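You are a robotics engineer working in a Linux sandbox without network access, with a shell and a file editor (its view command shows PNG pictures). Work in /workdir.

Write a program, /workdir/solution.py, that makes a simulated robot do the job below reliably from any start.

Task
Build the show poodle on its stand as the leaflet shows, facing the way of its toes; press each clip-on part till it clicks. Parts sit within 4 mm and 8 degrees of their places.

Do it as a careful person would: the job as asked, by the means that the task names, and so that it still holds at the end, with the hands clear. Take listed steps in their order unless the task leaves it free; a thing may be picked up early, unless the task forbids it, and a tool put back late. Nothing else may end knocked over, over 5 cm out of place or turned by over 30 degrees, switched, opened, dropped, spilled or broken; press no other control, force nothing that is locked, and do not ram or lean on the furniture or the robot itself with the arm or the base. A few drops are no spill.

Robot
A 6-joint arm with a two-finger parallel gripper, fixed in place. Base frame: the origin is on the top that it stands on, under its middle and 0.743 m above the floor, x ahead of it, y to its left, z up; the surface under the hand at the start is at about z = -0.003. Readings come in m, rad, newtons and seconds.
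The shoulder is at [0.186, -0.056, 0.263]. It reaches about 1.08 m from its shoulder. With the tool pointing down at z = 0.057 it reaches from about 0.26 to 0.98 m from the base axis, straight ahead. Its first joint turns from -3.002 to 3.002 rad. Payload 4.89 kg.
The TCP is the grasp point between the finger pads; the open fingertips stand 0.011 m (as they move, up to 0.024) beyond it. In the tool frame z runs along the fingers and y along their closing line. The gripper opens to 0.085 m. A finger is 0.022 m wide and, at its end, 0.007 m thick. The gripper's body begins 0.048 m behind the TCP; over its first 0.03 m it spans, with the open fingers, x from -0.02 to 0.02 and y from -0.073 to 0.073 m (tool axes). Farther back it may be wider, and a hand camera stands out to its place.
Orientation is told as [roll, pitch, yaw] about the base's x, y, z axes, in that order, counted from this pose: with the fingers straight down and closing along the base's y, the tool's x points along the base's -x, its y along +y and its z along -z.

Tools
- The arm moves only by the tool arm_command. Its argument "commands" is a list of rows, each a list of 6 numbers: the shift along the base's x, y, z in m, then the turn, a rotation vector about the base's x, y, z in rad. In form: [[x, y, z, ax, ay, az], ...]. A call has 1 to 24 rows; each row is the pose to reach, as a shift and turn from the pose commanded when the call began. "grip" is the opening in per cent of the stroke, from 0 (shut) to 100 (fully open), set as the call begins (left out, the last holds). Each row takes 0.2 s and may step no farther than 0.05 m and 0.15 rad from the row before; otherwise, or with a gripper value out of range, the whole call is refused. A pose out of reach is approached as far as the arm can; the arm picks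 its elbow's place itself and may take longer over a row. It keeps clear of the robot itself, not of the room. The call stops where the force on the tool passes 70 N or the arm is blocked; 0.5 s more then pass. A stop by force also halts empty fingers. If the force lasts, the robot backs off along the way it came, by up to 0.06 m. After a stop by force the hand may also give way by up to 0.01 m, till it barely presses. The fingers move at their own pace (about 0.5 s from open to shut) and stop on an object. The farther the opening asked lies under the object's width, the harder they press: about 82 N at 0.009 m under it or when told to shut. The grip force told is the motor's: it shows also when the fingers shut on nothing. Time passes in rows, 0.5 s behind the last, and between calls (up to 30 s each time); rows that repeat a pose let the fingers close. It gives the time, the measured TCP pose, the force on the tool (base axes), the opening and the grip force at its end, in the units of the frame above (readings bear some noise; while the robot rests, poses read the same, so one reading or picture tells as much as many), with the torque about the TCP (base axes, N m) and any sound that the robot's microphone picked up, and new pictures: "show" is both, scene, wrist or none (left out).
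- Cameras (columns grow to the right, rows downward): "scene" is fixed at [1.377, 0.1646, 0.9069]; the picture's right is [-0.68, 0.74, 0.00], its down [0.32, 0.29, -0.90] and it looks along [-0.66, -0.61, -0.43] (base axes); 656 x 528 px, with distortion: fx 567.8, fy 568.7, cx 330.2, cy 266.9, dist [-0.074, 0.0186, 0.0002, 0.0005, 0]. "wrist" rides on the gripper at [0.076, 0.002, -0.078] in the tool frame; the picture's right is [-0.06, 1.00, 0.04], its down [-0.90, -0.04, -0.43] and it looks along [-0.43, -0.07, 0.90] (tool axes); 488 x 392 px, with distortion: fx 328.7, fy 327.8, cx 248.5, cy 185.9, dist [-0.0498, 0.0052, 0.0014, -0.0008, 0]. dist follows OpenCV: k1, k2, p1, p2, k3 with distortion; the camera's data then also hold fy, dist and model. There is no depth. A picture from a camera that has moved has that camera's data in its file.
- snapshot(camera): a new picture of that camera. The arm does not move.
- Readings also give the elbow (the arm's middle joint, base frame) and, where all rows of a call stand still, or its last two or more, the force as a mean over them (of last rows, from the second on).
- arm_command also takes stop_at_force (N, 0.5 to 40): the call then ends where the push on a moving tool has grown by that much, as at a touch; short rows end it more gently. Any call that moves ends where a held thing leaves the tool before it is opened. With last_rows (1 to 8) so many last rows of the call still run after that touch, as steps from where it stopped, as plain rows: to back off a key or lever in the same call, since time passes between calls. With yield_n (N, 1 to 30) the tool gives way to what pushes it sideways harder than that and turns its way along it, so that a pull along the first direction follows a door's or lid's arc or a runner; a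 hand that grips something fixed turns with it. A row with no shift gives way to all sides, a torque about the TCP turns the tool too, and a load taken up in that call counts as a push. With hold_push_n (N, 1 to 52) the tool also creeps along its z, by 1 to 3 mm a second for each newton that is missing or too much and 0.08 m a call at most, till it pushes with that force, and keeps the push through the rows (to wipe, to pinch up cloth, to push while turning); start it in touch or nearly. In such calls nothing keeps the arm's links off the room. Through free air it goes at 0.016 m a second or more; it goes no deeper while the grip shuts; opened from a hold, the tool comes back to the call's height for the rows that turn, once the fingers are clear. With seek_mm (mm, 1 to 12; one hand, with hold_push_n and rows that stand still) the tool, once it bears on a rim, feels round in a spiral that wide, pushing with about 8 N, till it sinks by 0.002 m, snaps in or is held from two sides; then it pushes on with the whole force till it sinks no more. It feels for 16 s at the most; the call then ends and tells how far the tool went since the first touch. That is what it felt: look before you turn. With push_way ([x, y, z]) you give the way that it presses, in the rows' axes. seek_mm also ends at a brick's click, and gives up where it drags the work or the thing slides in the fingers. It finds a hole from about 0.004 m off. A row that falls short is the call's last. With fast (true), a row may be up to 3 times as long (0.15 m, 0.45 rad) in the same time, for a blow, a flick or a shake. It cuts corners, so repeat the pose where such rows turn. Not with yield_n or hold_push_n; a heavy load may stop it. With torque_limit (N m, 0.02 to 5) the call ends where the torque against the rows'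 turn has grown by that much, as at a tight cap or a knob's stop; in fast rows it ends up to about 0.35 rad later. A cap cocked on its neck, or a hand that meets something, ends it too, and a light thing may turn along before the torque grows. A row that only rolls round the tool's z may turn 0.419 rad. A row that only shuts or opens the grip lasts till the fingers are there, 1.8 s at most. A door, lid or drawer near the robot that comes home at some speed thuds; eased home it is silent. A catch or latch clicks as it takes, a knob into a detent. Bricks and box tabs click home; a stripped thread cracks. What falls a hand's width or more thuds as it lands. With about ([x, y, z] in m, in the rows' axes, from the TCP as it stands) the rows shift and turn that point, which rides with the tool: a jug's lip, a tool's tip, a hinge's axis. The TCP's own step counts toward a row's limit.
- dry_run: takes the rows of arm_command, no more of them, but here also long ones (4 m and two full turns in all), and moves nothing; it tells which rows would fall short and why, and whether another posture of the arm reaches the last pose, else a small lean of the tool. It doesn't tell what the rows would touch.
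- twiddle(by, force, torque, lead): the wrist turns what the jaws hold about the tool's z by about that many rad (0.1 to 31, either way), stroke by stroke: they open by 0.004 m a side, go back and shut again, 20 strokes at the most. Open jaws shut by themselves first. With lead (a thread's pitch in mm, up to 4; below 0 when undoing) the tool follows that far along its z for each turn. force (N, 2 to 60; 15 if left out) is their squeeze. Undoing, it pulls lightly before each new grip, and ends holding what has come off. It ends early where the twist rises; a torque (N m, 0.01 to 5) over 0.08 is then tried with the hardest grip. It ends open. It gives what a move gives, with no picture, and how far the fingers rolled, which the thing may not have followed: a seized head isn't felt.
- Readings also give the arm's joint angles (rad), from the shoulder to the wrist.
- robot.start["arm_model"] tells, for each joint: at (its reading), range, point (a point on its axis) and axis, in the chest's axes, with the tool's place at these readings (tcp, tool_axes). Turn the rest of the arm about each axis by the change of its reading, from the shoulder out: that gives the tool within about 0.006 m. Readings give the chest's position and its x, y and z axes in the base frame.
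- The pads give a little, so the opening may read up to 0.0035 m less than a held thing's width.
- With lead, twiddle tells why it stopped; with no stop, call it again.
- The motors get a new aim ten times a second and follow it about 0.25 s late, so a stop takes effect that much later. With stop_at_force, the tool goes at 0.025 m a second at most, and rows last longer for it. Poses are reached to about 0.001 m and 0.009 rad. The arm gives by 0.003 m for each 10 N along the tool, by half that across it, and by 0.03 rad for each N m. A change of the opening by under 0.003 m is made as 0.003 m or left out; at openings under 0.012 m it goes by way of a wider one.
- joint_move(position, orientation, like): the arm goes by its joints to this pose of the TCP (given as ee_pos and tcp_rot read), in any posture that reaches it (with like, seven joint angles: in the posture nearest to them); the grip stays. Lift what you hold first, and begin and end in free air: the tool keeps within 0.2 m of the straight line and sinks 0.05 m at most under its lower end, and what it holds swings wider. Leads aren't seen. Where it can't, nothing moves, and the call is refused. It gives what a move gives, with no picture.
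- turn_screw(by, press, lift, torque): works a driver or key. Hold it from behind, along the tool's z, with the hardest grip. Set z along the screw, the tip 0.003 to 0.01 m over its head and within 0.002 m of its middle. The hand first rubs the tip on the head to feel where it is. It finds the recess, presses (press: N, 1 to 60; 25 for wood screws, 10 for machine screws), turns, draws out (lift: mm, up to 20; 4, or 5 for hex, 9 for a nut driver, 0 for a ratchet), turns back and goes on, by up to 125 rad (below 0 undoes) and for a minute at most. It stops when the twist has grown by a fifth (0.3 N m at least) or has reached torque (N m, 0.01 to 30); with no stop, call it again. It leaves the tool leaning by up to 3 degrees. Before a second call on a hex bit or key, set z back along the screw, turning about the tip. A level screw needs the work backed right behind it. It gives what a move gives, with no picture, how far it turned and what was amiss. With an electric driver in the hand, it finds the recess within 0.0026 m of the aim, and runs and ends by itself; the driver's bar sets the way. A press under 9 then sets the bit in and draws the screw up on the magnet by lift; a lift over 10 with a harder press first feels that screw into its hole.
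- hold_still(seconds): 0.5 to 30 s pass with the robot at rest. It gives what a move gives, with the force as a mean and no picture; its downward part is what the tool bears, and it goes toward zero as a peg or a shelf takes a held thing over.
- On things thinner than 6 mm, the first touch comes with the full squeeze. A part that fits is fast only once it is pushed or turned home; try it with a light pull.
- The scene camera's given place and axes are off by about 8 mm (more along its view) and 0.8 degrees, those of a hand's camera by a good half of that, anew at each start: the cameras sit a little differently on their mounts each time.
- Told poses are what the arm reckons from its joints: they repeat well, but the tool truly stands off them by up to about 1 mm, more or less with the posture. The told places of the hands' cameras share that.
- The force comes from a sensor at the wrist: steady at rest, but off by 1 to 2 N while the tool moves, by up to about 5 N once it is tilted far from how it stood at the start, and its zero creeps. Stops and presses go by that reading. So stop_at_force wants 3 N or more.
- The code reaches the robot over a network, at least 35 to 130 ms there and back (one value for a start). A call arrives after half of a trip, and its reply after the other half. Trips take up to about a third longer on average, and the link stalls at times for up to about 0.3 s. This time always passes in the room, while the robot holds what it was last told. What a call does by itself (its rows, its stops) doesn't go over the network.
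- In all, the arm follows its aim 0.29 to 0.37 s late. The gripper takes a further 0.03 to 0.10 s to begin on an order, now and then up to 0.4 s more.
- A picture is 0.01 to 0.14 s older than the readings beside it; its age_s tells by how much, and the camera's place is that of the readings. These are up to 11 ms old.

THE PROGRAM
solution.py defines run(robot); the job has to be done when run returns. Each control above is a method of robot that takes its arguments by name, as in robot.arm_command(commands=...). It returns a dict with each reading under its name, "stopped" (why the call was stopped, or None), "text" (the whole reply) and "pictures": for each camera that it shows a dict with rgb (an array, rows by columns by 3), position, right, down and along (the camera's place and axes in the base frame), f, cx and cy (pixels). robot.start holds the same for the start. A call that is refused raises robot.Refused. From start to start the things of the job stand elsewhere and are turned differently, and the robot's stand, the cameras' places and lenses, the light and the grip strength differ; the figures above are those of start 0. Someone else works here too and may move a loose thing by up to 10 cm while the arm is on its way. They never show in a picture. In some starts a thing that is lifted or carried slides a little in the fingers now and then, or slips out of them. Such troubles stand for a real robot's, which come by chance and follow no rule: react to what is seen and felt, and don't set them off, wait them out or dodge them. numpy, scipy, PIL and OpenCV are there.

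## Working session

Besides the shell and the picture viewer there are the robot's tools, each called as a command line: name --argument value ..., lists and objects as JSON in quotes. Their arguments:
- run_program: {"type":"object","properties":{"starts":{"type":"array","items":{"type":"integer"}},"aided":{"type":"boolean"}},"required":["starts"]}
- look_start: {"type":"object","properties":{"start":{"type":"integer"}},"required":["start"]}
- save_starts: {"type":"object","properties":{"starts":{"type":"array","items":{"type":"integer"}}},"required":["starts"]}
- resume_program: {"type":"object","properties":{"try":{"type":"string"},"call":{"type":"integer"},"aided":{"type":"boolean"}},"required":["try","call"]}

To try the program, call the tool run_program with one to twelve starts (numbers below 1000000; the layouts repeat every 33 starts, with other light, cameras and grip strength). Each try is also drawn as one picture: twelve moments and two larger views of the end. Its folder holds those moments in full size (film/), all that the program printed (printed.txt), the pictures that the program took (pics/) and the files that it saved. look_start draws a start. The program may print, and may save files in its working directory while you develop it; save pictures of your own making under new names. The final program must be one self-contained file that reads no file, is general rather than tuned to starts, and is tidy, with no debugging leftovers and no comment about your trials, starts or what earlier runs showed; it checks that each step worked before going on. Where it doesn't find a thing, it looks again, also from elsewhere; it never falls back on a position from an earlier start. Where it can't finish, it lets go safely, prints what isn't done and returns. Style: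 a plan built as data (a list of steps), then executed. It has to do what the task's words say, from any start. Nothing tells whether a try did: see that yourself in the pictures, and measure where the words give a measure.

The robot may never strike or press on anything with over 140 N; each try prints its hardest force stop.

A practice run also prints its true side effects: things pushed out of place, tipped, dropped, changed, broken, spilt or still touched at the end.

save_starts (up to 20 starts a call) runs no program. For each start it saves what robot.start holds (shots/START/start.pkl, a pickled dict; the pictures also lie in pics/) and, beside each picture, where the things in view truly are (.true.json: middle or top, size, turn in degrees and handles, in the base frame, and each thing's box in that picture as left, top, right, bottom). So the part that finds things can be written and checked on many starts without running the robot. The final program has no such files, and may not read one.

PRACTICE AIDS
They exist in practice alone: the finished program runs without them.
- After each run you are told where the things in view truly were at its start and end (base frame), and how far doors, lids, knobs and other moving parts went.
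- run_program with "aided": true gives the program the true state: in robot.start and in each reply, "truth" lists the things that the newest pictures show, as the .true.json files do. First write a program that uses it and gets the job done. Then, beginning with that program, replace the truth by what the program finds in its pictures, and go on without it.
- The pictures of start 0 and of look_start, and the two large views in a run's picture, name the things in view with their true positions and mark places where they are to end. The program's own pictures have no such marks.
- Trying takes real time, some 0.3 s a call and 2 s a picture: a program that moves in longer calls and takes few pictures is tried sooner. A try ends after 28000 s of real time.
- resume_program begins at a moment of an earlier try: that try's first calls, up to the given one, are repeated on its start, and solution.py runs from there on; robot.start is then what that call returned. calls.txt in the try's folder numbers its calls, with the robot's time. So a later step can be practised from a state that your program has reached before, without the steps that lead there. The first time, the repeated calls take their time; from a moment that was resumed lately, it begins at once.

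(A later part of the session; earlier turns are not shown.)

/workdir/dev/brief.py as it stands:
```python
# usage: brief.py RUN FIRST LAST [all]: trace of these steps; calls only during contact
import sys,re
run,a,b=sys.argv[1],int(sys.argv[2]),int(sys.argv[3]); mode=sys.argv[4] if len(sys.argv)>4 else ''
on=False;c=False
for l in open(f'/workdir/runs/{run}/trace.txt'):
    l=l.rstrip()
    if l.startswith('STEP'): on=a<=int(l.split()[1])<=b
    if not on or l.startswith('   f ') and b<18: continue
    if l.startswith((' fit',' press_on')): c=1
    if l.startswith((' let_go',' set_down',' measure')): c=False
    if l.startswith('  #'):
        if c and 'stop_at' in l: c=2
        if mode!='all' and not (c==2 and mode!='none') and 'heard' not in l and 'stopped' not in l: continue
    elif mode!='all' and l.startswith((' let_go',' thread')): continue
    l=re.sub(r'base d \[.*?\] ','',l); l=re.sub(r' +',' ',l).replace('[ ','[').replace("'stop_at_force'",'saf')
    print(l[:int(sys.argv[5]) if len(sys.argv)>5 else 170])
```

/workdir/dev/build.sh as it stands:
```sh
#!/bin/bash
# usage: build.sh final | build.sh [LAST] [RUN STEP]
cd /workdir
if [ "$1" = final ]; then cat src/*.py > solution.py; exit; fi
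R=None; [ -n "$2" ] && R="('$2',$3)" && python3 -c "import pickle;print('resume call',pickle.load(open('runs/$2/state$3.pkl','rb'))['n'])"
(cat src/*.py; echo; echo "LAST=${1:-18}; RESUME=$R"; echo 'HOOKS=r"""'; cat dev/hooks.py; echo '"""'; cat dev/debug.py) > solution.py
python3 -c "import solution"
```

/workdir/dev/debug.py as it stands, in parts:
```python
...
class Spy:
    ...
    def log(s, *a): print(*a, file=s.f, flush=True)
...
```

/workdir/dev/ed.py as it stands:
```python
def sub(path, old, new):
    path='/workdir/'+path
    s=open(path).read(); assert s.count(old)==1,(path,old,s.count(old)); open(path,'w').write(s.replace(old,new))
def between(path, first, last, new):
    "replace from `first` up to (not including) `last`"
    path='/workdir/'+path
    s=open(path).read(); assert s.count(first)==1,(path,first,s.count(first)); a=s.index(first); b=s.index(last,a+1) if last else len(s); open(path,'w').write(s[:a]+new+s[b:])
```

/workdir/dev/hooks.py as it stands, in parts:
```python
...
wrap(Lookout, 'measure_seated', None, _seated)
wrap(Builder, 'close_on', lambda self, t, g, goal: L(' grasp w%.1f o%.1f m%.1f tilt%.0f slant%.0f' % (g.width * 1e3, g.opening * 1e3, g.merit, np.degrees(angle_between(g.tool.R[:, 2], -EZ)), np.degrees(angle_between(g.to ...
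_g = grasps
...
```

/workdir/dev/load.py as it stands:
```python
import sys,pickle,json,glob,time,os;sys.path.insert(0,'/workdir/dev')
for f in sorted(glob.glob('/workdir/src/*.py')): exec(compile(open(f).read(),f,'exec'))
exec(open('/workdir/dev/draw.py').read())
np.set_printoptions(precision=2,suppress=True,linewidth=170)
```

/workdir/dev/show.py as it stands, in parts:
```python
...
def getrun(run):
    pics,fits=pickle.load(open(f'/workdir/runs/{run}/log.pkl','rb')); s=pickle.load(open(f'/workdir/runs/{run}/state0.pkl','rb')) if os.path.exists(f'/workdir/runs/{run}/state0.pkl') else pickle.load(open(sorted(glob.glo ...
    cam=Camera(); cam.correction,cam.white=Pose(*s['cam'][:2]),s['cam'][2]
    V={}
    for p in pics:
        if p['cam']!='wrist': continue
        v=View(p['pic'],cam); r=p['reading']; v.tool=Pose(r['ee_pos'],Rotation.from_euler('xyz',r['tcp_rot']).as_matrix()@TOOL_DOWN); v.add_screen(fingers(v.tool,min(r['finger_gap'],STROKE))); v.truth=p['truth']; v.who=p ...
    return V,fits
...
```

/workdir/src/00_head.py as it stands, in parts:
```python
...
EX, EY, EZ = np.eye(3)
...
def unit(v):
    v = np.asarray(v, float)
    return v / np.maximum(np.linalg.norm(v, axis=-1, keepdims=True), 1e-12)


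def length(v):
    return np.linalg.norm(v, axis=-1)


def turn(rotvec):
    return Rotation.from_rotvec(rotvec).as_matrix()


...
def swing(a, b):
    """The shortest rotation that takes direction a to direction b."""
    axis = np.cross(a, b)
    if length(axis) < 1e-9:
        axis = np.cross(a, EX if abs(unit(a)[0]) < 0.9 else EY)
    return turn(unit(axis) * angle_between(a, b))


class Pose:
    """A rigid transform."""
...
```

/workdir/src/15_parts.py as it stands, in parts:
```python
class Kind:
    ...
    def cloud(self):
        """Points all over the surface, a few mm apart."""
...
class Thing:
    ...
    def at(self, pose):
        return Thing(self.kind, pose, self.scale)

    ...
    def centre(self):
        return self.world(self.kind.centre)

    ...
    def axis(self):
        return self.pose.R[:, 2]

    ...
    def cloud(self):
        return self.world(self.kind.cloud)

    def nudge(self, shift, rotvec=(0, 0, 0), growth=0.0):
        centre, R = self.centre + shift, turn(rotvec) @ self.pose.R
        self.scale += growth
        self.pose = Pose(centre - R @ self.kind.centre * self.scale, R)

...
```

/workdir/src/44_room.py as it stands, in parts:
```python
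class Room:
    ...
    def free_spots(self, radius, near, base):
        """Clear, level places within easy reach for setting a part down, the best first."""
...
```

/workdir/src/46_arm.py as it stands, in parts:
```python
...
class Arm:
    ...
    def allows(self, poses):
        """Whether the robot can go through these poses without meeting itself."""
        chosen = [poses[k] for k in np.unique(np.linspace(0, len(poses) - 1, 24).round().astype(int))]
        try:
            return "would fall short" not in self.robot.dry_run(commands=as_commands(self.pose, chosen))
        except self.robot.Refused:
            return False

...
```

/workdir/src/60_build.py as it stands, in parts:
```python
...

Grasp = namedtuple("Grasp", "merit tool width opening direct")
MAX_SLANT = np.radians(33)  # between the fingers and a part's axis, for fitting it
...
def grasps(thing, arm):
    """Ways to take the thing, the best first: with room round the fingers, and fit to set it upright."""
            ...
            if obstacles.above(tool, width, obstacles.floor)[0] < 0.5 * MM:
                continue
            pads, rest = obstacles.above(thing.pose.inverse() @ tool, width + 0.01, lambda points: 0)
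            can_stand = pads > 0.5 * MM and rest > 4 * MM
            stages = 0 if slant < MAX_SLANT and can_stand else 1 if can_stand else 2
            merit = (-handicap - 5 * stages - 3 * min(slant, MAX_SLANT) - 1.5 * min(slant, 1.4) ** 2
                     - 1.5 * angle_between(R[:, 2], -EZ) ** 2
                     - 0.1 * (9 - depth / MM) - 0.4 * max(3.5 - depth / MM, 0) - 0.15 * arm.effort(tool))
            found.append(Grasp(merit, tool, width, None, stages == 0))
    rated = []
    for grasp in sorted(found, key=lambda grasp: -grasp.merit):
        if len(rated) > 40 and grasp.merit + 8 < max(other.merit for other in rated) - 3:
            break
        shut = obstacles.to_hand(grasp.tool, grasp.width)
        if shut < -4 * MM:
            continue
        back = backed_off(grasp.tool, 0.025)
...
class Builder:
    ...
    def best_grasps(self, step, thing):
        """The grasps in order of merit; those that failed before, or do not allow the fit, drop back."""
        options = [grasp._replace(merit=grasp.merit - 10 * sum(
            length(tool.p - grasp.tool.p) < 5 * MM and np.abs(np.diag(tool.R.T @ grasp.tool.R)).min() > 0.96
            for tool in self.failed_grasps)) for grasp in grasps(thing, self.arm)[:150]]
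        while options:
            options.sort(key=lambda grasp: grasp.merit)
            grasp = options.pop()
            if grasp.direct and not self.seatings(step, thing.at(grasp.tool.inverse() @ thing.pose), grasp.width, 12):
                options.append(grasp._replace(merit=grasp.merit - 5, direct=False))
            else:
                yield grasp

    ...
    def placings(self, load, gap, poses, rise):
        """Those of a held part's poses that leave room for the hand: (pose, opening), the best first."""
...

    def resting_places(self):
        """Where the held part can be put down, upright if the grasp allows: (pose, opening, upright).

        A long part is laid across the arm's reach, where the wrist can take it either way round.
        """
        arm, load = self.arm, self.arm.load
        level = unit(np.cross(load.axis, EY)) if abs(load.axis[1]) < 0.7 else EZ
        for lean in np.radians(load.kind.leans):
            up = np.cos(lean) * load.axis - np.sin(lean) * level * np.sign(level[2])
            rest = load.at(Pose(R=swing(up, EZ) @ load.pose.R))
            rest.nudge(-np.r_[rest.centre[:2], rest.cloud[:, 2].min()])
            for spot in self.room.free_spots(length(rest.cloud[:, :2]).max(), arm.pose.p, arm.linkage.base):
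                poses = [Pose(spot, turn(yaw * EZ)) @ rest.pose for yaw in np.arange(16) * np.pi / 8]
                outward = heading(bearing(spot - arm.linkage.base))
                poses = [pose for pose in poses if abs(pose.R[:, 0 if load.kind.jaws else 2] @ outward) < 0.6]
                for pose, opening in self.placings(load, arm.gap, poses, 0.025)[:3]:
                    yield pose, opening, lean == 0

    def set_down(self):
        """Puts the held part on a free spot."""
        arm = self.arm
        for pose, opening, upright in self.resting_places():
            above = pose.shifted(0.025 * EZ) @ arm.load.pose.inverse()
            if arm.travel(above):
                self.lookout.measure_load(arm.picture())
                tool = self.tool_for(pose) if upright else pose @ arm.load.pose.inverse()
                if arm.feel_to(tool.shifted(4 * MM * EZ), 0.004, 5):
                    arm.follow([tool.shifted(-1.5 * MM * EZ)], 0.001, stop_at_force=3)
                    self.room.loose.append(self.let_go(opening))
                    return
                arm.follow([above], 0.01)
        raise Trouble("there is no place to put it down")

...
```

View /workdir/start0/pics/000_scene.png

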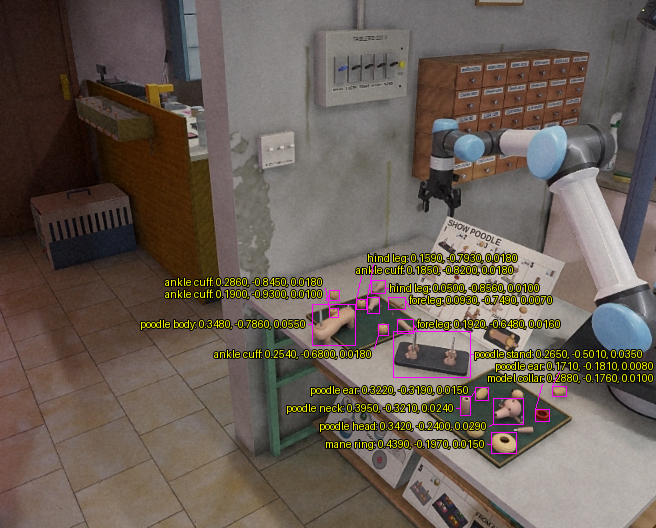

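```bash
cd /workdir && cat > /tmp/e.py <<'EOF'
exec(open('/workdir/dev/ed.py').read())
p='src/60_build.py'
sub(p,'Grasp = namedtuple("Grasp", "merit tool width opening direct")','Grasp = namedtuple("Grasp", "merit tool width opening stages")  # stages: how often the part must be put down first')
sub(p,'found.append(Grasp(merit, tool, width, None, stages == 0))','found.append(Grasp(merit, tool, width, None, stages))')
sub(p,'if grasp.direct and not self.seatings','if not grasp.stages and not self.seatings')
sub(p,'merit=grasp.merit - 5, direct=False','merit=grasp.merit - 5, stages=1')
between(p,'    def resting_places(self):','    def set_down(self):','''    def resting_places(self):
        """Where the held part can be put down: (pose, opening, upright).

        It is stood upright if the grasp allows. First come the places where it can be taken well again.
        """
        arm, load, awkward = self.arm, self.arm.load, []
        level = unit(np.cross(load.axis, EY)) if abs(load.axis[1]) < 0.7 else EZ
        for lean in np.radians(load.kind.leans):
            up = np.cos(lean) * load.axis - np.sin(lean) * level * np.sign(level[2])
            rest = load.at(Pose(R=swing(up, EZ) @ load.pose.R))
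            rest.nudge(-np.r_[rest.centre[:2], rest.cloud[:, 2].min()])
            for spot in self.room.free_spots(length(rest.cloud[:, :2]).max(), arm.pose.p, arm.linkage.base):
                poses = [Pose(spot, turn(yaw * EZ)) @ rest.pose for yaw in np.arange(16) * np.pi / 8]
                for pose, opening in self.placings(load, arm.gap, poses, 0.025)[:8 if lean or load.kind.jaws else 3]:
                    if any(grasp.stages <= (lean > 0) for grasp in grasps(load.at(pose), arm)[:1]):
                        yield pose, opening, lean == 0
                    else:
                        awkward.append((pose, opening, lean == 0))
        yield from awkward

''')
sub('dev/hooks.py','g.direct','g.stages')
EOF
python3 /tmp/e.py && dev/build.sh 18 012_start0 14
```

```text
resume call 1074
```

resume_program --try "012_start0" --call 1074 --aided true

```text
start 0: the program ran to its end; ended at 2218 s after 287 calls; force stops 0; side effects: poodle topknot is still touched; picture: runs/014_start0/film.png
truly, at the start (base frame, m): poodle stand middle [0.265, -0.501, 0.035], turned -64.0 degrees; ankle cuff middle [0.19, -0.93, 0.01], turned -118.0 degrees; ankle cuff middle [0.286, -0.845, 0.018], turned -71.0 degrees; ankle cuff middle [0.185, -0.82, 0.018], turned -35.0 degrees; ankle cuff middle [0.254, -0.68, 0.018], turned -95.0 degrees; poodle body middle [0.348, -0.786, 0.055], turned 0.0 degrees; poodle neck middle [0.395, -0.321, 0.024], turned -88.0 degrees; mane ring middle [0.439, -0.197, 0.015], turned -165.0 degrees; model collar middle [0.288, -0.176, 0.01], turned -2.0 degrees; foreleg middle [0.192, -0.648, 0.016], turned -112.0 degrees; foreleg middle [0.093, -0.749, 0.007], turned -102.0 degrees; hind leg middle [0.159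, -0.793, 0.018], turned -61.0 degrees; hind leg middle [0.05, -0.856, 0.01], turned -46.0 degrees; poodle head middle [0.342, -0.24, 0.029], turned -20.0 degrees; poodle ear middle [0.171, -0.181, 0.008], turned -29.0 degrees; poodle ear middle [0.322, -0.319, 0.015], turned 55.0 degrees
truly, at the end (base frame, m): poodle stand middle [0.265, -0.501, 0.035], turned -64.0 degrees; ankle cuff middle [0.226, -0.462, 0.04], turned 36.0 degrees; ankle cuff middle [0.272, -0.554, 0.04], turned -103.0 degrees; ankle cuff middle [0.302, -0.54, 0.04], turned 63.0 degrees; ankle cuff middle [0.257, -0.448, 0.04], turned -129.0 degrees; poodle body middle [0.265, -0.503, 0.165], turned -63.0 degrees; mane ring middle [0.289, -0.55, 0.175], turned 118.0 degrees; model collar middle [0.289, -0.55, 0.19], turned -34.0 degrees; foreleg middle [0.302, -0.54, 0.088], turned 2.0 degrees; hind leg middle [0.257, -0.448, 0.088], turned -14.0 degrees; poodle head middle [0.286, -0.564, 0.228], turned -101.0 degrees; poodle ear middle [0.256, -0.543, 0.225], turned -11.0 degrees; poodle ear middle [0.322, -0.556, 0.225], turned -53.0 degrees; topknot middle [0.286, -0.551, 0.274], turned -47.0 degrees; poodle tail middle [0.367, -0.186, 0.011], turned 43.0 degrees; tail pompon middle [0.266, -0.252, 0.017], turned -137.0 degrees
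Traceback (most recent call last):
  File "solution.py", line 1841, in run
    real_run(spy)
    ~~~~~~~~^^^^^
  File "solution.py", line 1723, in run
    builder.carry_out(step)
    ~~~~~~~~~~~~~~~~~^^^^^^
  File "solution.py", line 1809, in g
    r = f(self, *a, **k)
  File "solution.py", line 1490, in carry_out
    raise Trouble(f"{step.kind.name}: {reason}")
<run_path>.Trouble: topknot: there is no place to put it down
```

```bash
cd /workdir && python3 dev/brief.py 014_start0 14 18 | head -150
```

```text
STEP 14 ear call 1075 t 0 cpu 0
 measure ear [230.2 -727. 15.4] moved [0.1 -3. -1.1] tilt 99 err [0.2 0. 0.4] truetilt 100 like 1.00 views 2
 grasp w22.3 o38.3 m-7.1 tilt0 slant99 2
 gap 18.7/48 True
 load d [0.2 -0.2 -0.2] rot [0.1 0.8 -0.3] slant 99.1 agree 1.00 err [0.2 -0.4 0.3] truetilt 99
 fit
 set_down
 load d [0.1 0.1 -0.6] rot [-0. 0.3 0.1] slant 98.8 agree 0.99 err [0.1 -0.2 1.1] truetilt 89
 measure ear [232.5 -726.8 15.3] moved [0.4 -1.3 -0.8] tilt 86 err [0.5 0.2 -0.7] truetilt 85 like 1.00 views 2
 grasp w22.1 o38.1 m-3.8 tilt22 slant64 1
 gap 18.7/54 True
 load d [0.1 0.3 -0.3] rot [0. 0.3 -0. ] slant 63.5 agree 0.98 err [0.5 0.4 -0.5] truetilt 85
 fit
 set_down
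 load d [0.1 -0.2 -0. ] rot [0. 0.1 -0. ] slant 63.4 agree 1.00 err [-0.1 0. -0.1] truetilt 1
 home [340.7 -294.9 32.9]
 measure ear [333. -315.8 23. ] moved [0.4 -0.4 0.6] tilt 0 err [0. 0.2 -0. ] truetilt 0 like 1.00 views 2
 grasp w22.4 o38.4 m8.0 tilt0 slant0 0
 gap 19.2/49 True
 load d [0. 0.2 0.1] rot [0.2 -0.7 -0. ] slant 1.2 agree 0.89 err [0.3 -0.5 0.6] truetilt 0
 fit
 load d [0.3 -0.1 0.1] rot [-0.5 0.1 0.1] slant 1.1 agree 0.86 err [0.7 -0.4 -0.2] truetilt 1
 model d [-0. -0.5 0. ] yaw -0.77 agree 0.81 True err [-0.3 -1.1 1.8] truetilt 0
 home [253.2 -567.2 239.1]
 load d [0. -0. -0.5] rot [0. -7.5 -0. ] slant 8.6 agree 0.08 err [0.7 -0.5 0.4] truetilt 1
 model d [-0.1 -0.1 0. ] yaw -0.07 agree 0.79 True err [-0.5 -1.2 1.8] truetilt 0
 home [251.3 -568.2 237.8]
 #1155 t1831 8 [-0.1 0.1 -9. ] {saf: 6} -> [251.2 -568.4 248.6] F [-1.1, -0.2, 0.5] gap 21.5/82
 #1156 t1832 4 [0. 0. -8.8] {saf: 12} -> [251.1 -568.3 239.9] F [-1.3, -0.7, 1.7] gap 21.5/82
 #1157 t1834 2 [-0. -0. -2.7] -> [251.2 -568.3 237.8] F [-1.1, -0.5, 3.2] gap 21.5/82
 #1158 t1835 2 [0. -0. -2.7] -> [250.4 -568.7 235.6] F [-2.1, -0.8, 4.3] gap 21.5/82 {'heard': 'snap'}
 #1159 t1836 2 [-0.1 -0.1 1.5] -> [250.2 -568.7 235.8] F [-2.5, -0.7, 1.2] gap 21.5/81
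 seated ear d [2. 1. 1.7] rot [-0.1 0.1 0. ] err [0.5 -0.2 0.6] truetilt 1
STEP 15 topknot call 1168 t 1851 cpu 29
 measure topknot [445.5 -265.8 18.2] moved [0.1 -0.1 0.1] tilt 1 err [0.5 0.2 0.2] truetilt 0 like 0.91 views 2
 grasp w39.6 o55.6 m7.6 tilt1 slant0 0
 gap 35.2/42 True
 load d [0.3 -0.2 -0.2] rot [-0. 3.6 -0.1] slant 3.9 agree 0.76 err [0.3 0.1 0.8] truetilt 0
 fit
 #1185 t1880 21 [-138.9 -266.2 227.4] -> [456.6 -278.4 201.7] F [-1.6, -0.4, -0.5] gap 28.5/0 {'stopped': 'stopped in row 6: the held thing left the tool; the commanded p
 TROUBLE the topknot slipped out of the fingers
 SEARCH topknot [456.1 -278.5 186.4] 1
 measure topknot [427.6 -306.9 21.5] moved [-0.2 0. -0.6] tilt 16 err [0.6 1.1 3.5] truetilt 165 like 0.97 views 3
 grasp w39.6 o55.6 m7.2 tilt16 slant0 0
 gap 34.8/44 True
 load d [0.3 0.1 -0.1] rot [0. 2.8 0.1] slant 2.2 agree 0.77 err [0.3 1.4 3.5] truetilt 165
 fit
 load d [0.1 -0.1 -0.1] rot [0.2 0.9 0.1] slant 3.1 agree 0.82 err [0.2 0.1 4.1] truetilt 176
 model d [0.7 0.7 0. ] yaw 1.24 agree 0.89 True err [0.3 -0.5 1.8] truetilt 0
 home [288.8 -549.4 272.1]
 load d [0.1 -0.1 -0.8] rot [0.1 0.3 0.1] slant 3.4 agree 0.84 err [-0.7 -0.6 4.8] truetilt 176
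 model d [0.2 -0.2 0. ] yaw 0.01 agree 0.88 True err [0.5 -0.7 1.8] truetilt 0
 home [289. -549.6 271.3]
 #1228 t1945 8 [-0.4 0.9 -10.1] {saf: 6} -> [289. -550.1 286.7] F [-1.0, 0.0, 1.4] gap 34.8/43 {'stopped': 'row 3:force'}
 #1229 t1946 8 [0. 0.5 -10.1] {saf: 6} -> [289.4 -550.1 286.7] F [-1.5, -0.5, 0.7] gap 34.8/43 {'stopped': 'row 4:force'}
 #1230 t1964 4 [0. 0. 0.] {'hold_push_n': 8, 'seek_mm': 4, 'push_way': [0, 0, -1]} -> [288.7 -551.1 286.7] F [-0.6, 0.5, 8.9] gap 34.8/43 {'the tool went since the first 
 #1231 t1965 6 [0. 0. -13.4] {saf: 12} -> [288.5 -551.4 286.7] F [-0.7, -0.1, 0.9] gap 34.8/43 {'stopped': 'row 4:force'}
 #1232 t1966 2 [0.2 -0.1 -2.3] -> [288.5 -551.4 286.7] F [-1.1, 0.1, 4.3] gap 34.8/43
 #1233 t1968 2 [0.1 -0. -1. ] -> [289. -551.1 286.7] F [-1.4, -0.4, 6.8] gap 34.8/43
 #1234 t1969 6 [0. 0. -13.4] {saf: 12} -> [288.7 -551.6 286.7] F [-1.1, 0.0, 1.0] gap 34.8/43 {'stopped': 'row 4:force'}
 #1235 t1970 2 [0.1 -0.1 -2.3] -> [289.1 -551.4 286.7] F [-0.7, -0.4, 6.4] gap 34.8/43
 #1236 t1972 6 [0. 0. -13.4] {saf: 12} -> [288.6 -551.5 286.7] F [-0.7, -0.2, 0.8] gap 34.8/43 {'stopped': 'row 4:force'}
 #1237 t1973 2 [0.2 -0.1 -2.4] -> [288.9 -551.5 286.7] F [-0.7, -0.1, 6.5] gap 34.8/43
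 #1238 t1974 6 [0. 0. -13.4] {saf: 12} -> [288.8 -551.6 286.7] F [-1.0, 0.0, 0.9] gap 34.8/43 {'stopped': 'row 4:force'}
 #1239 t1976 4 [0. 0. 10.9] -> [289.7 -551. 296.9] F [-1.0, -0.5, -0.5] gap 34.8/43
 #1240 pic align
 load d [0.8 -0.1 -0.2] rot [0.1 0.1 0. ] slant 3.5 agree 0.88 err [-1.4 -0.1 4.7] truetilt 175
 model d [-0.5 -0.4 0. ] yaw -0.47 agree 0.74 True err [-0. -1.1 1.8] truetilt 0
 home [288.9 -550.2 271.1]
 #1241 t1977 2 [-0.8 0.8 -9.5] -> [288.8 -550.2 287.7] F [-1.4, -0.3, 0.2] gap 34.8/43
 #1242 pic align
 load d [0.1 0.1 -0.2] rot [0.1 0. 0.1] slant 3.5 agree 0.89 err [-1.3 -0.1 5.7] truetilt 175
 model d [0.2 0.1 0. ] yaw -0.01 agree 0.74 True err [0.2 -0.9 1.8] truetilt 0
 home [289.1 -550.2 270.8]
 #1243 t1979 2 [0.3 0. -2.5] -> [288.9 -550.4 286.6] F [-1.2, -0.2, 2.8] gap 34.8/43
 #1244 t1980 2 [0.2 0.2 -1.4] -> [289. -550.7 286.6] F [-1.1, 0.3, 6.5] gap 34.8/43
 #1245 t1981 2 [0.1 0.5 -1.4] -> [288.9 -550.1 286.6] F [-0.9, -0.6, 8.7] gap 34.8/42
 #1246 t1982 8 [0.2 -0.1 -10.4] {saf: 6} -> [289. -550.3 286.6] F [-1.1, -0.3, 1.4] gap 34.8/43 {'stopped': 'row 4:force'}
 #1247 t2000 4 [0. 0. 0.] {'hold_push_n': 8, 'seek_mm': 4, 'push_way': [0, 0, -1]} -> [288.8 -550.4 286.6] F [-0.4, 0.7, 7.4] gap 34.8/42 {'the tool went since the first 
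 #1248 t2001 6 [0. 0. -13.8] {saf: 12} -> [288.8 -551.5 286.6] F [-1.0, 0.5, 1.3] gap 34.8/43 {'stopped': 'row 4:force'}
 #1249 t2002 2 [-0. 0.2 -2.8] -> [288.3 -550.7 286.8] F [-0.8, 0.1, 6.8] gap 34.8/42
 #1250 t2004 6 [0. 0. -14.] {saf: 12} -> [288.3 -551. 286.8] F [-1.1, -0.1, 0.7] gap 34.8/43 {'stopped': 'row 4:force'}
 #1251 t2005 2 [-0. 0.1 -3. ] -> [288.6 -550.7 286.8] F [-1.2, 0.2, 6.2] gap 34.8/43
 #1252 t2006 2 [-0. 0.1 -1. ] -> [288.6 -551.2 286.7] F [-1.3, -0.2, 8.3] gap 34.8/42
 #1253 t2007 6 [0. 0. -13.9] {saf: 12} -> [288.5 -551.2 286.8] F [-1.4, 0.0, 1.0] gap 34.8/43 {'stopped': 'row 4:force'}
 #1254 t2008 2 [-0.1 0.1 -2.9] -> [288.4 -550.4 286.8] F [-1.1, -0.7, 6.7] gap 34.8/43
 #1255 t2010 6 [0. 0. -14.] {saf: 12} -> [288.2 -551. 286.8] F [-1.1, -0.4, 1.0] gap 34.8/42 {'stopped': 'row 4:force'}
 #1256 t2011 4 [0. 0. 10.4] -> [288.3 -549.8 296.3] F [-0.7, -0.4, -0.9] gap 34.8/43
 #1257 pic align
 load d [0.1 0.3 -0.6] rot [0. 1.1 0.1] slant 4.6 agree 0.93 err [-2. 0.5 6. ] truetilt 175
 model d [-0.1 -0.1 0. ] yaw -0.01 agree 0.73 True err [0.1 -1. 1.8] truetilt 0
 home [288.9 -550.5 270.2]
 #1258 t2013 2 [0.6 -0.7 -9.7] -> [289. -550.4 287.1] F [-1.1, -0.5, 0.0] gap 34.8/42
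 #1259 t2014 2 [-0.1 -0.1 -0.5] -> [289.1 -550.3 287. ] F [-0.9, -0.5, -0.2] gap 34.8/42
 #1260 t2015 2 [-0.2 -0.2 -0.4] -> [288.1 -551. 286.8] F [-0.5, 0.3, 1.6] gap 34.8/42
 #1261 pic align
 load d [0.1 -0.2 0.1] rot [0.1 -0.5 0.1] slant 4.2 agree 0.96 err [-1.9 0.1 5.4] truetilt 174
 model d [-0.1 -0. 0. ] yaw -0.02 agree 0.73 True err [0. -1. 1.8] truetilt 0
 home [289. -550.4 270.3]
 #1262 t2017 2 [0.9 0.6 -2.1] -> [289.5 -550.6 286.8] F [-0.9, -1.0, 6.5] gap 34.8/42
 #1263 t2018 2 [-0.5 0.2 -2.1] -> [289.3 -550.7 286.8] F [-0.4, -0.7, 11.1] gap 34.8/42
 #1264 t2019 2 [-0.3 0.3 -2.1] -> [288.7 -550.6 286.6] F [0.2, -0.9, 13.4] gap 34.8/42
 #1265 t2020 9 [0.3 0.2 -10.9] {saf: 6} -> [288.9 -550.7 286.7] F [-0.6, -0.5, 1.4] gap 34.8/42 {'stopped': 'row 3:force'}
 #1266 t2038 4 [0. 0. 0.] {'hold_push_n': 8, 'seek_mm': 4, 'push_way': [0, 0, -1]} -> [288.6 -550.6 286.5] F [0.6, 0.9, 9.0] gap 34.8/42 {'the tool went since the first t
 #1267 t2039 2 [0.1 0.3 -1.7] -> [288.5 -550.4 286.5] F [0.8, -0.1, 10.7] gap 34.8/42
 #1268 t2040 2 [0.1 0.1 -1. ] -> [289. -550.8 286.4] F [0.0, 0.2, 12.9] gap 34.8/42
 #1269 t2041 6 [0. 0. -14.1] {saf: 12} -> [288.7 -550.6 286.5] F [-0.2, -0.7, 1.1] gap 34.8/42 {'stopped': 'row 4:force'}
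 #1270 t2042 2 [-0.1 0. -4.7] -> [288.4 -550.5 286.5] F [1.0, -0.4, 10.7] gap 34.8/42
 #1271 t2044 2 [0.1 0.1 -1. ] -> [289. -550.5 286.4] F [0.8, -0.5, 12.7] gap 34.8/42
 #1272 t2045 6 [0. 0. -14.1] {saf: 12} -> [288.5 -550.8 286.6] F [0.3, -0.5, 0.9] gap 34.8/42 {'stopped': 'row 4:force'}
 #1273 t2046 2 [0. 0.1 -4.7] -> [288.9 -550.2 286.4] F [0.7, -1.1, 10.1] gap 34.8/42
 #1274 t2047 2 [0.1 -0. -1.3] -> [288.7 -550.4 286.4] F [1.1, -0.6, 12.8] gap 34.8/43
 #1275 t2049 6 [0. 0. -14.1] {saf: 12} -> [288.7 -550.5 286.5] F [0.5, -1.1, 1.1] gap 34.8/43 {'stopped': 'row 4:force'}
 #1276 t2050 2 [0. -0. -4.7] -> [288.5 -550.4 286.4] F [1.1, -1.0, 11.0] gap 34.8/42
 #1277 t2051 2 [0.1 -0. -0.9] -> [289.2 -550.5 286.3] F [1.0, -1.1, 13.3] gap 34.8/43
 #1278 t2052 6 [0. 0. -14.] {saf: 12} -> [288.8 -550.8 286.5] F [-0.4, -1.2, 1.6] gap 34.8/42 {'stopped': 'row 4:force'}
 #1279 t2054 4 [0. 0. 10.2] -> [288.4 -549.8 296. ] F [-1.3, -0.5, -0.7] gap 34.8/42
 TROUBLE it would not go onto its pin
 set_down
 load d [0.3 0.3 -0.4] rot [0. 0.1 0. ] slant 4.2 agree 0.97 err [-1.8 -0.1 5.7] truetilt 175
 home [232.7 -725.8 34.5]
 #1284 t2067 9 [0.4 0.1 -7.1] {saf: 3} -> [232.3 -726.3 40.1] F [-1.1, -0.6, 1.0] gap 34.8/42 {'stopped': 'row 3:force'}
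 measure topknot [232.7 -720.5 21.4] moved [0.8 5.3 -2.7] tilt 15 err [-0.3 -0.5 3.4] truetilt 165 like 0.99 views 3
 grasp w39.6 o55.6 m7.6 tilt15 slant0 0
 gap 34.8/37 True
 load d [0.2 0.3 -0.8] rot [-0.1 2.8 -0.1] slant 3.2 agree 0.68 err [-0.7 -0.7 4.4] truetilt 165
 fit
 load d [0.2 -0.1 -0.1] rot [0. 3.2 -0.1] slant 6.4 agree 0.58 err [0.7 -0.3 4.1] truetilt 177
 model d [-0.7 0.6 0. ] yaw 0.11 agree 0.70 True err [-0.7 -0.4 1.8] truetilt 0
 home [289.5 -548.7 265.6]
 load d [0.5 0.1 -0.1] rot [-0.1 2.1 -0.1] slant 8.5 agree 0.61 err [1.6 0.6 4.2] truetilt 174
 model d [0.2 -0.2 -0. ] yaw -0.08 agree 0.70 True err [-0.5 -0.7 1.8] truetilt 0
 home [289.5 -549. 265.5]
 #1314 t2113 8 [0.5 0.4 -9.9] {saf: 6} -> [289.1 -549.2 280.8] F [-0.5, -1.2, 1.5] gap 34.8/37 {'stopped': 'row 5:force'}
 #1315 t2114 8 [0.4 0.2 -9.9] {saf: 6} -> [289.2 -549.5 280.8] F [-0.7, -1.0, 1.1] gap 34.8/38 {'stopped': 'row 4:force'}
 #1316 t2116 8 [0.3 0.5 -9.9] {saf: 6} -> [289.8 -549.6 280.7] F [-1.0, -0.9, 0.4] gap 34.8/38 {'stopped': 'row 5:force'}
 #1317 t2133 4 [0. 0. 0.] {'hold_push_n': 8, 'seek_mm': 4, 'push_way': [0, 0, -1]} -> [289.5 -551.4 280.3] F [-0.8, -0.2, 8.2] gap 34.8/38 {'the tool went since the first
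 #1318 t2134 2 [0.1 0. 1.3] -> [289.3 -550.7 280.1] F [-0.9, 0.0, 4.2] gap 34.8/38
 #1319 t2136 6 [0. 0. -12.6] {saf: 12} -> [289.3 -551.1 280.1] F [-0.8, -0.3, 0.8] gap 34.8/37 {'stopped': 'row 4:force'}
 #1320 t2137 2 [0.1 0. -1.5] -> [289.8 -550.7 280.1] F [-1.5, -1.0, 4.1] gap 34.8/38
 #1321 t2138 6 [0. 0. -12.6] {saf: 12} -> [289.7 -551.6 280.4] F [-1.2, -0.8, 0.6] gap 34.8/38 {'stopped': 'row 4:force'}
 #1322 t2140 2 [0. -0.1 -1.6] -> [289.3 -550.9 280.5] F [-1.1, -1.1, 4.1] gap 34.8/38
 #1323 t2141 6 [0. 0. -13.] {saf: 12} -> [289.4 -551.6 280.2] F [-0.7, -0.9, 0.8] gap 34.8/37 {'stopped': 'row 4:force'}
 #1324 t2142 2 [0.1 -0.1 -1.5] -> [289.5 -551. 280.3] F [-0.7, -1.0, 3.9] gap 34.8/38
 #1325 t2144 6 [0. 0. -12.8] {saf: 12} -> [289.5 -551.8 280.4] F [-0.8, -0.2, 1.0] gap 34.8/38 {'stopped': 'row 4:force'}
 #1326 t2145 4 [0. 0. 11.5] -> [289.8 -551. 291.1] F [-1.1, -1.1, -1.3] gap 34.8/38
 #1327 pic align
 load d [0. -0.1 -0.1] rot [-0.2 1. -0.1] slant 9.5 agree 0.49 err [1.7 0.2 4.6] truetilt 172
 model d [0.4 -0.3 -0. ] yaw 0.30 agree 0.67 True err [-0. -1. 1.8] truetilt 0
 home [290.4 -549.2 265.4]Exception ignored on flushing sys.stdout:
BrokenPipeError: [Errno 32] Broken pipe
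```

View /workdir/runs/014_start0/film.png

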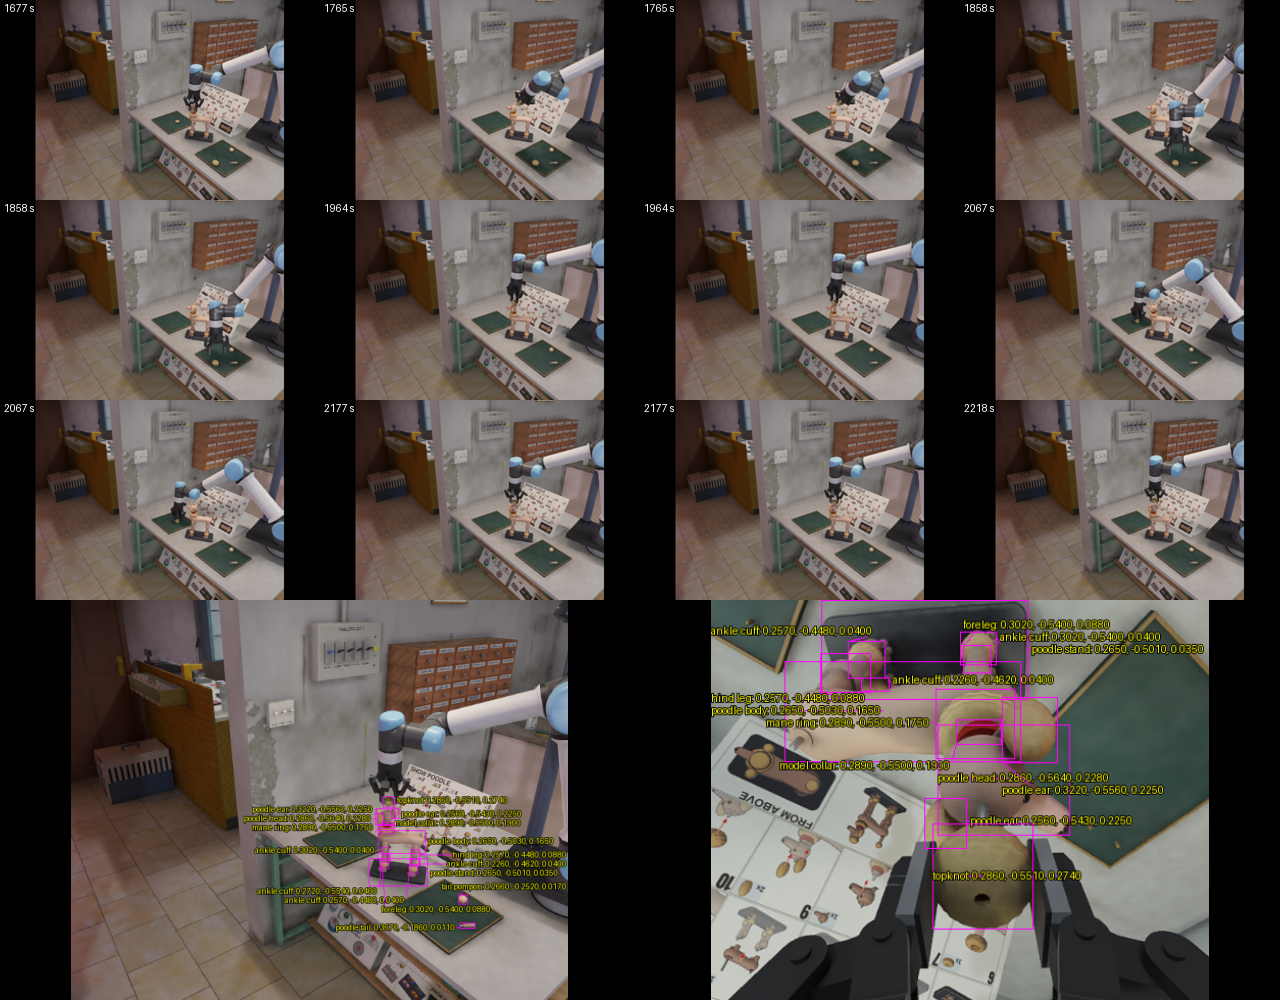

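```bash
cd /workdir && cat > /tmp/a.py <<'EOF'
__name__='x'; exec(open('/workdir/dev/show.py').read())
for run in ('012_start0','014_start0'):
    V,fits=getrun(run)
    last=None
    for n,v in V.items():
        h=[t for t in (v.truth or []) if 'head' in t['name']]
        if h:
            k=[k for k in h[0] if 'turn' in k or 'yaw' in k][0]
            if h[0][k]!=last: print(run,n,v.who[-2],h[0][k],h[0]['centre'],h[0]['tilt'])
            last=h[0][k]
print(h)
print([(n,v.who[-2]) for n,v in V.items()])
EOF
python3 /tmp/a.py; python3 dev/show.py 014_start0 /tmp/o.png 1151r 1153r 1153 1151 2>&1 | tail -1
```

```text
012_start0 919 __init__ -64.0 [0.295, -0.563, 0.228] 1
012_start0 1077 look -65.0 [0.294, -0.563, 0.228] 0
014_start0 1075 __init__ -65.0 [0.294, -0.563, 0.228] 0
014_start0 1165 look -64.0 [0.296, -0.563, 0.228] 1
014_start0 1240 align -69.0 [0.295, -0.564, 0.228] 1
014_start0 1257 align -75.0 [0.293, -0.564, 0.228] 0
014_start0 1282 set_down -82.0 [0.29, -0.564, 0.228] 1
014_start0 1327 align -88.0 [0.29, -0.565, 0.228] 1
014_start0 1344 align -95.0 [0.288, -0.565, 0.228] 1
[{'name': 'poodle head', 'centre': [0.288, -0.565, 0.228], 'size': [0.073, 0.076, 0.048], 'yaw': -95.0, 'tilt': 1, 'foot_top_z': [0.203, 0.252]}]
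[(1075, '__init__'), (1078, 'look'), (1082, 'look'), (1085, 'pick'), (1091, 'pick'), (1094, 'set_down'), (1101, 'look'), (1105, 'look'), (1109, 'pick'), (1117, 'pick'), (1122, 'set_down'), (1129, 'look'), (1133, 'look'), (1136, 'pick'), (1144, 'pick'), (1147, 'align'), (1151, 'align'), (1165, 'look'), (1168, 'look'), (1172, 'look'), (1175, 'look'), (1178, 'pick'), (1183, 'pick'), (1190, 'look'), (1194, 'look'), (1197, 'look'), (1200, 'look'), (1203, 'look'), (1206, 'look'), (1209, 'pick'), (1217, 'pick'), (1221, 'align'), (1224, 'align'), (1240, 'align'), (1242, 'align'), (1257, 'align'), (1261, 'align'), (1282, 'set_down'), (1289, 'look'), (1293, 'look'), (1296, 'look'), (1299, 'pick'), (1304, 'pick'), (1307, 'align'), (1310, 'align'), (1327, 'align'), (1330, 'align'), (1344, 'align'), (1346, 'align')]
KeyError: 1153
```

```bash
cd /workdir && python3 dev/show.py 014_start0 /tmp/o.png 1147 1151 1203 1206r
```

```text
(no output)
```

View /tmp/o.png

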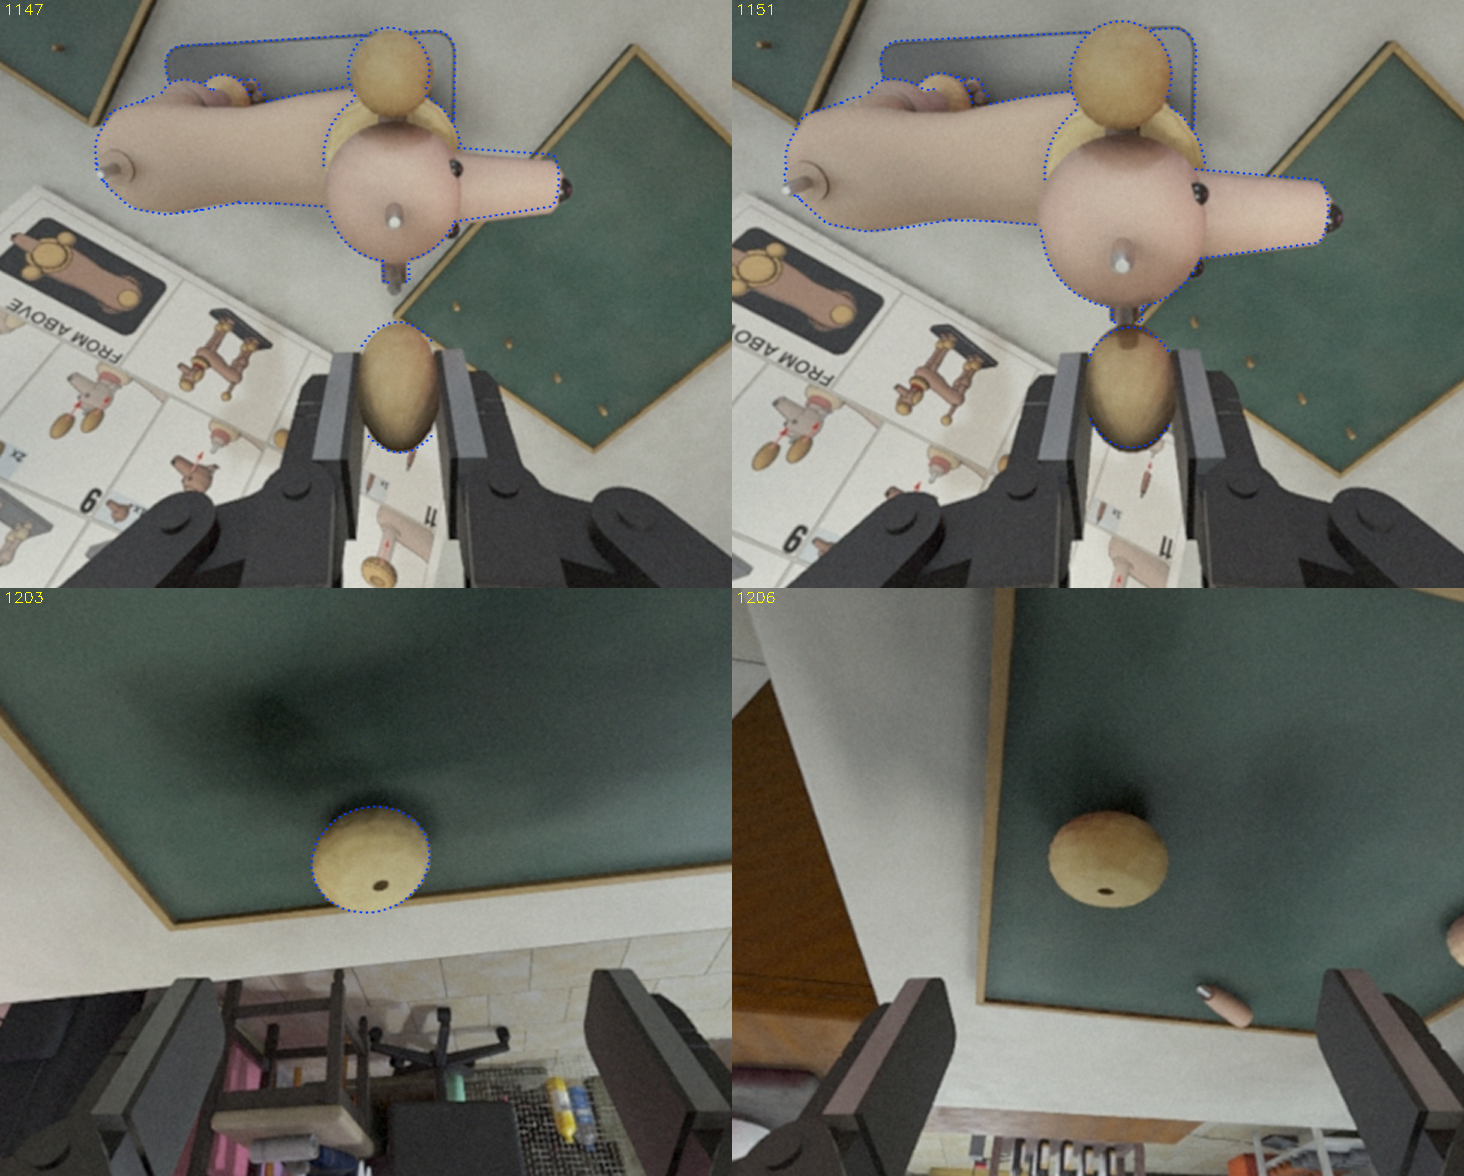

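```bash
cd /workdir && grep -E "^  #(11[45][0-9]|118[0-7]) " runs/014_start0/trace.txt | cut -c1-200; grep -n "TROUBLE" runs/014_start0/trace.txt | head -20
```

```text
  #1140 t1809 2 [-0.2  0.   0.7]  -> [ 330.5 -319.5   37.8] F [-1.3, -0.4, -0.2] gap 38.7/0 
  #1141 t1811 3 [0. 0. 0.] {'grip': 13.4} -> [ 330.5 -319.5   38. ] F [-1.1, -0.8, -0.1] gap 19.2/49 
  #1142 t1813 4 [ 0.  0. 16.]  -> [ 330.4 -319.    53.8] F [-0.5, -0.2, -0.5] gap 19.2/49 
  #1143 t1814 3 [-0. -0. 20.]  -> [ 330.4 -319.    73.8] F [-1.2, -0.7, -0.6] gap 19.2/49 
  #1144 pic pick
  #1146 t1820 21 [ -76.2 -247.5  217.5]  -> [ 254.1 -566.4  291. ] F [-1.0, -0.4, 0.2] gap 19.2/49 
  #1147 pic align
  #1148 t1822 5 [ -0.9  -0.8 -30.1]  -> [ 253.3 -566.9  261.5] F [-0.9, -0.7, -0.1] gap 21.5/82 
  #1149 t1824 2 [-0.1 -0.3 -0.6]  -> [ 252.6 -567.5  260.3] F [-0.6, -0.6, -0.1] gap 21.5/82 
  #1150 t1825 2 [0.6 0.3 0.6]  -> [ 254.2 -567.7  261.1] F [-1.2, -0.8, -0.2] gap 21.5/81 
  #1151 pic align
  #1152 t1826 2 [-2.9 -0.5 -3.5]  -> [ 251.  -567.4  257.4] F [-0.6, -0.5, 0.4] gap 21.5/82 
  #1153 t1827 2 [ 0.3 -0.8  0.2]  -> [ 251.4 -568.6  257.9] F [-1.0, -0.5, 0.3] gap 21.5/82 
  #1154 t1828 2 [-0.1  0.4 -0.3]  -> [ 251.4 -568.3  257.6] F [-1.2, -0.4, 0.4] gap 21.5/81 
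  #1155 t1831 8 [-0.1  0.1 -9. ] {'stop_at_force': 6} -> [ 251.2 -568.4  248.6] F [-1.1, -0.2, 0.5] gap 21.5/82 
  #1156 t1832 4 [ 0.   0.  -8.8] {'stop_at_force': 12} -> [ 251.1 -568.3  239.9] F [-1.3, -0.7, 1.7] gap 21.5/82 
  #1157 t1834 2 [-0.  -0.  -2.7]  -> [ 251.2 -568.3  237.8] F [-1.1, -0.5, 3.2] gap 21.5/82 
  #1158 t1835 2 [ 0.  -0.  -2.7]  -> [ 250.4 -568.7  235.6] F [-2.1, -0.8, 4.3] gap 21.5/82 {'heard': 'snap'}
  #1159 t1836 2 [-0.1 -0.1  1.5]  -> [ 250.2 -568.7  235.8] F [-2.5, -0.7, 1.2] gap 21.5/81 
  #1180 t1875 3 [0. 0. 0.] {'grip': 33.7} -> [ 445.9 -265.2   33.6] F [-1.1, -0.8, 1.9] gap 35.2/42 
  #1181 t1877 4 [ 0.  0. 16.]  -> [ 445.7 -265.    49.1] F [-0.8, -0.9, -0.4] gap 35.2/42 
  #1182 t1878 3 [ 0.  0. 20.]  -> [ 445.8 -264.8   69.1] F [-0.9, -0.3, -0.4] gap 35.2/41 
  #1183 pic pick
  #1185 t1880 21 [-138.9 -266.2  227.4]  -> [ 456.6 -278.4  201.7] F [-1.6, -0.4, -0.5] gap 28.5/0 {'stopped': 'stopped in row 6: the held thing left the tool; the commanded pose is now the measured o
  #1186 t1882 3 [0. 0. 0.] {'grip': 68.8} -> [ 456.6 -278.6  201.9] F [-1.4, -0.5, -1.1] gap 58.5/0 
  #1187 t1884 7 [ 0.7  0.2 50. ]  -> [ 457.2 -277.8  252.2] F [-1.6, -0.6, -0.5] gap 58.5/0 
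132: TROUBLE the topknot slipped out of the fingers
246: TROUBLE it would not go onto its pin
353: TROUBLE it would not go onto its pin
355: TROUBLE there is no place to put it down
357: TROUBLE there is no place to put it down
359: TROUBLE there is no place to put it down
361: TROUBLE there is no place to put it down
363: TROUBLE there is no place to put it down
365: TROUBLE there is no place to put it down
367: TROUBLE there is no place to put it down
369: TROUBLE there is no place to put it down
371: TROUBLE there is no place to put it down
372: TROUBLE topknot: there is no place to put it down
```

```bash
cd /workdir && cat > /tmp/a.py <<'EOF'
import json,glob,pickle,collections
seen=collections.defaultdict(dict)
for f in sorted(glob.glob('shots/*/pics/*.true.json')):
    d=json.load(open(f)); d=d if isinstance(d,list) else d.get('things',d)
    for t in d:
        if any(k in t['name'] for k in ('pompon','topknot','tail')): seen[t['name']][f.split('/')[1]]=(t.get('tilt'),t.get('size'))
for f in sorted(glob.glob('runs/00[79]*/log.pkl')):
    try: pics=pickle.load(open(f,'rb'))[0]
    except Exception as e: print(f,e); continue
    for p in pics:
        for t in (p.get('truth') if isinstance(p,dict) else None) or []:
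            if any(k in t['name'] for k in ('pompon','topknot','tail')): seen[t['name']][f.split('/')[1]]=(t.get('tilt'),t.get('size'))
for k,v in seen.items(): print(k,v)
EOF
python3 /tmp/a.py; ls runs/007_start2
```

```text
topknot {'10': (15, [0.043, 0.043, 0.029]), '7': (0, [0.043, 0.043, 0.029]), '007_start7': (0, [0.043, 0.043, 0.029])}
calls.txt
film
film.png
log.pkl
pics
printed.txt
solution.py
```

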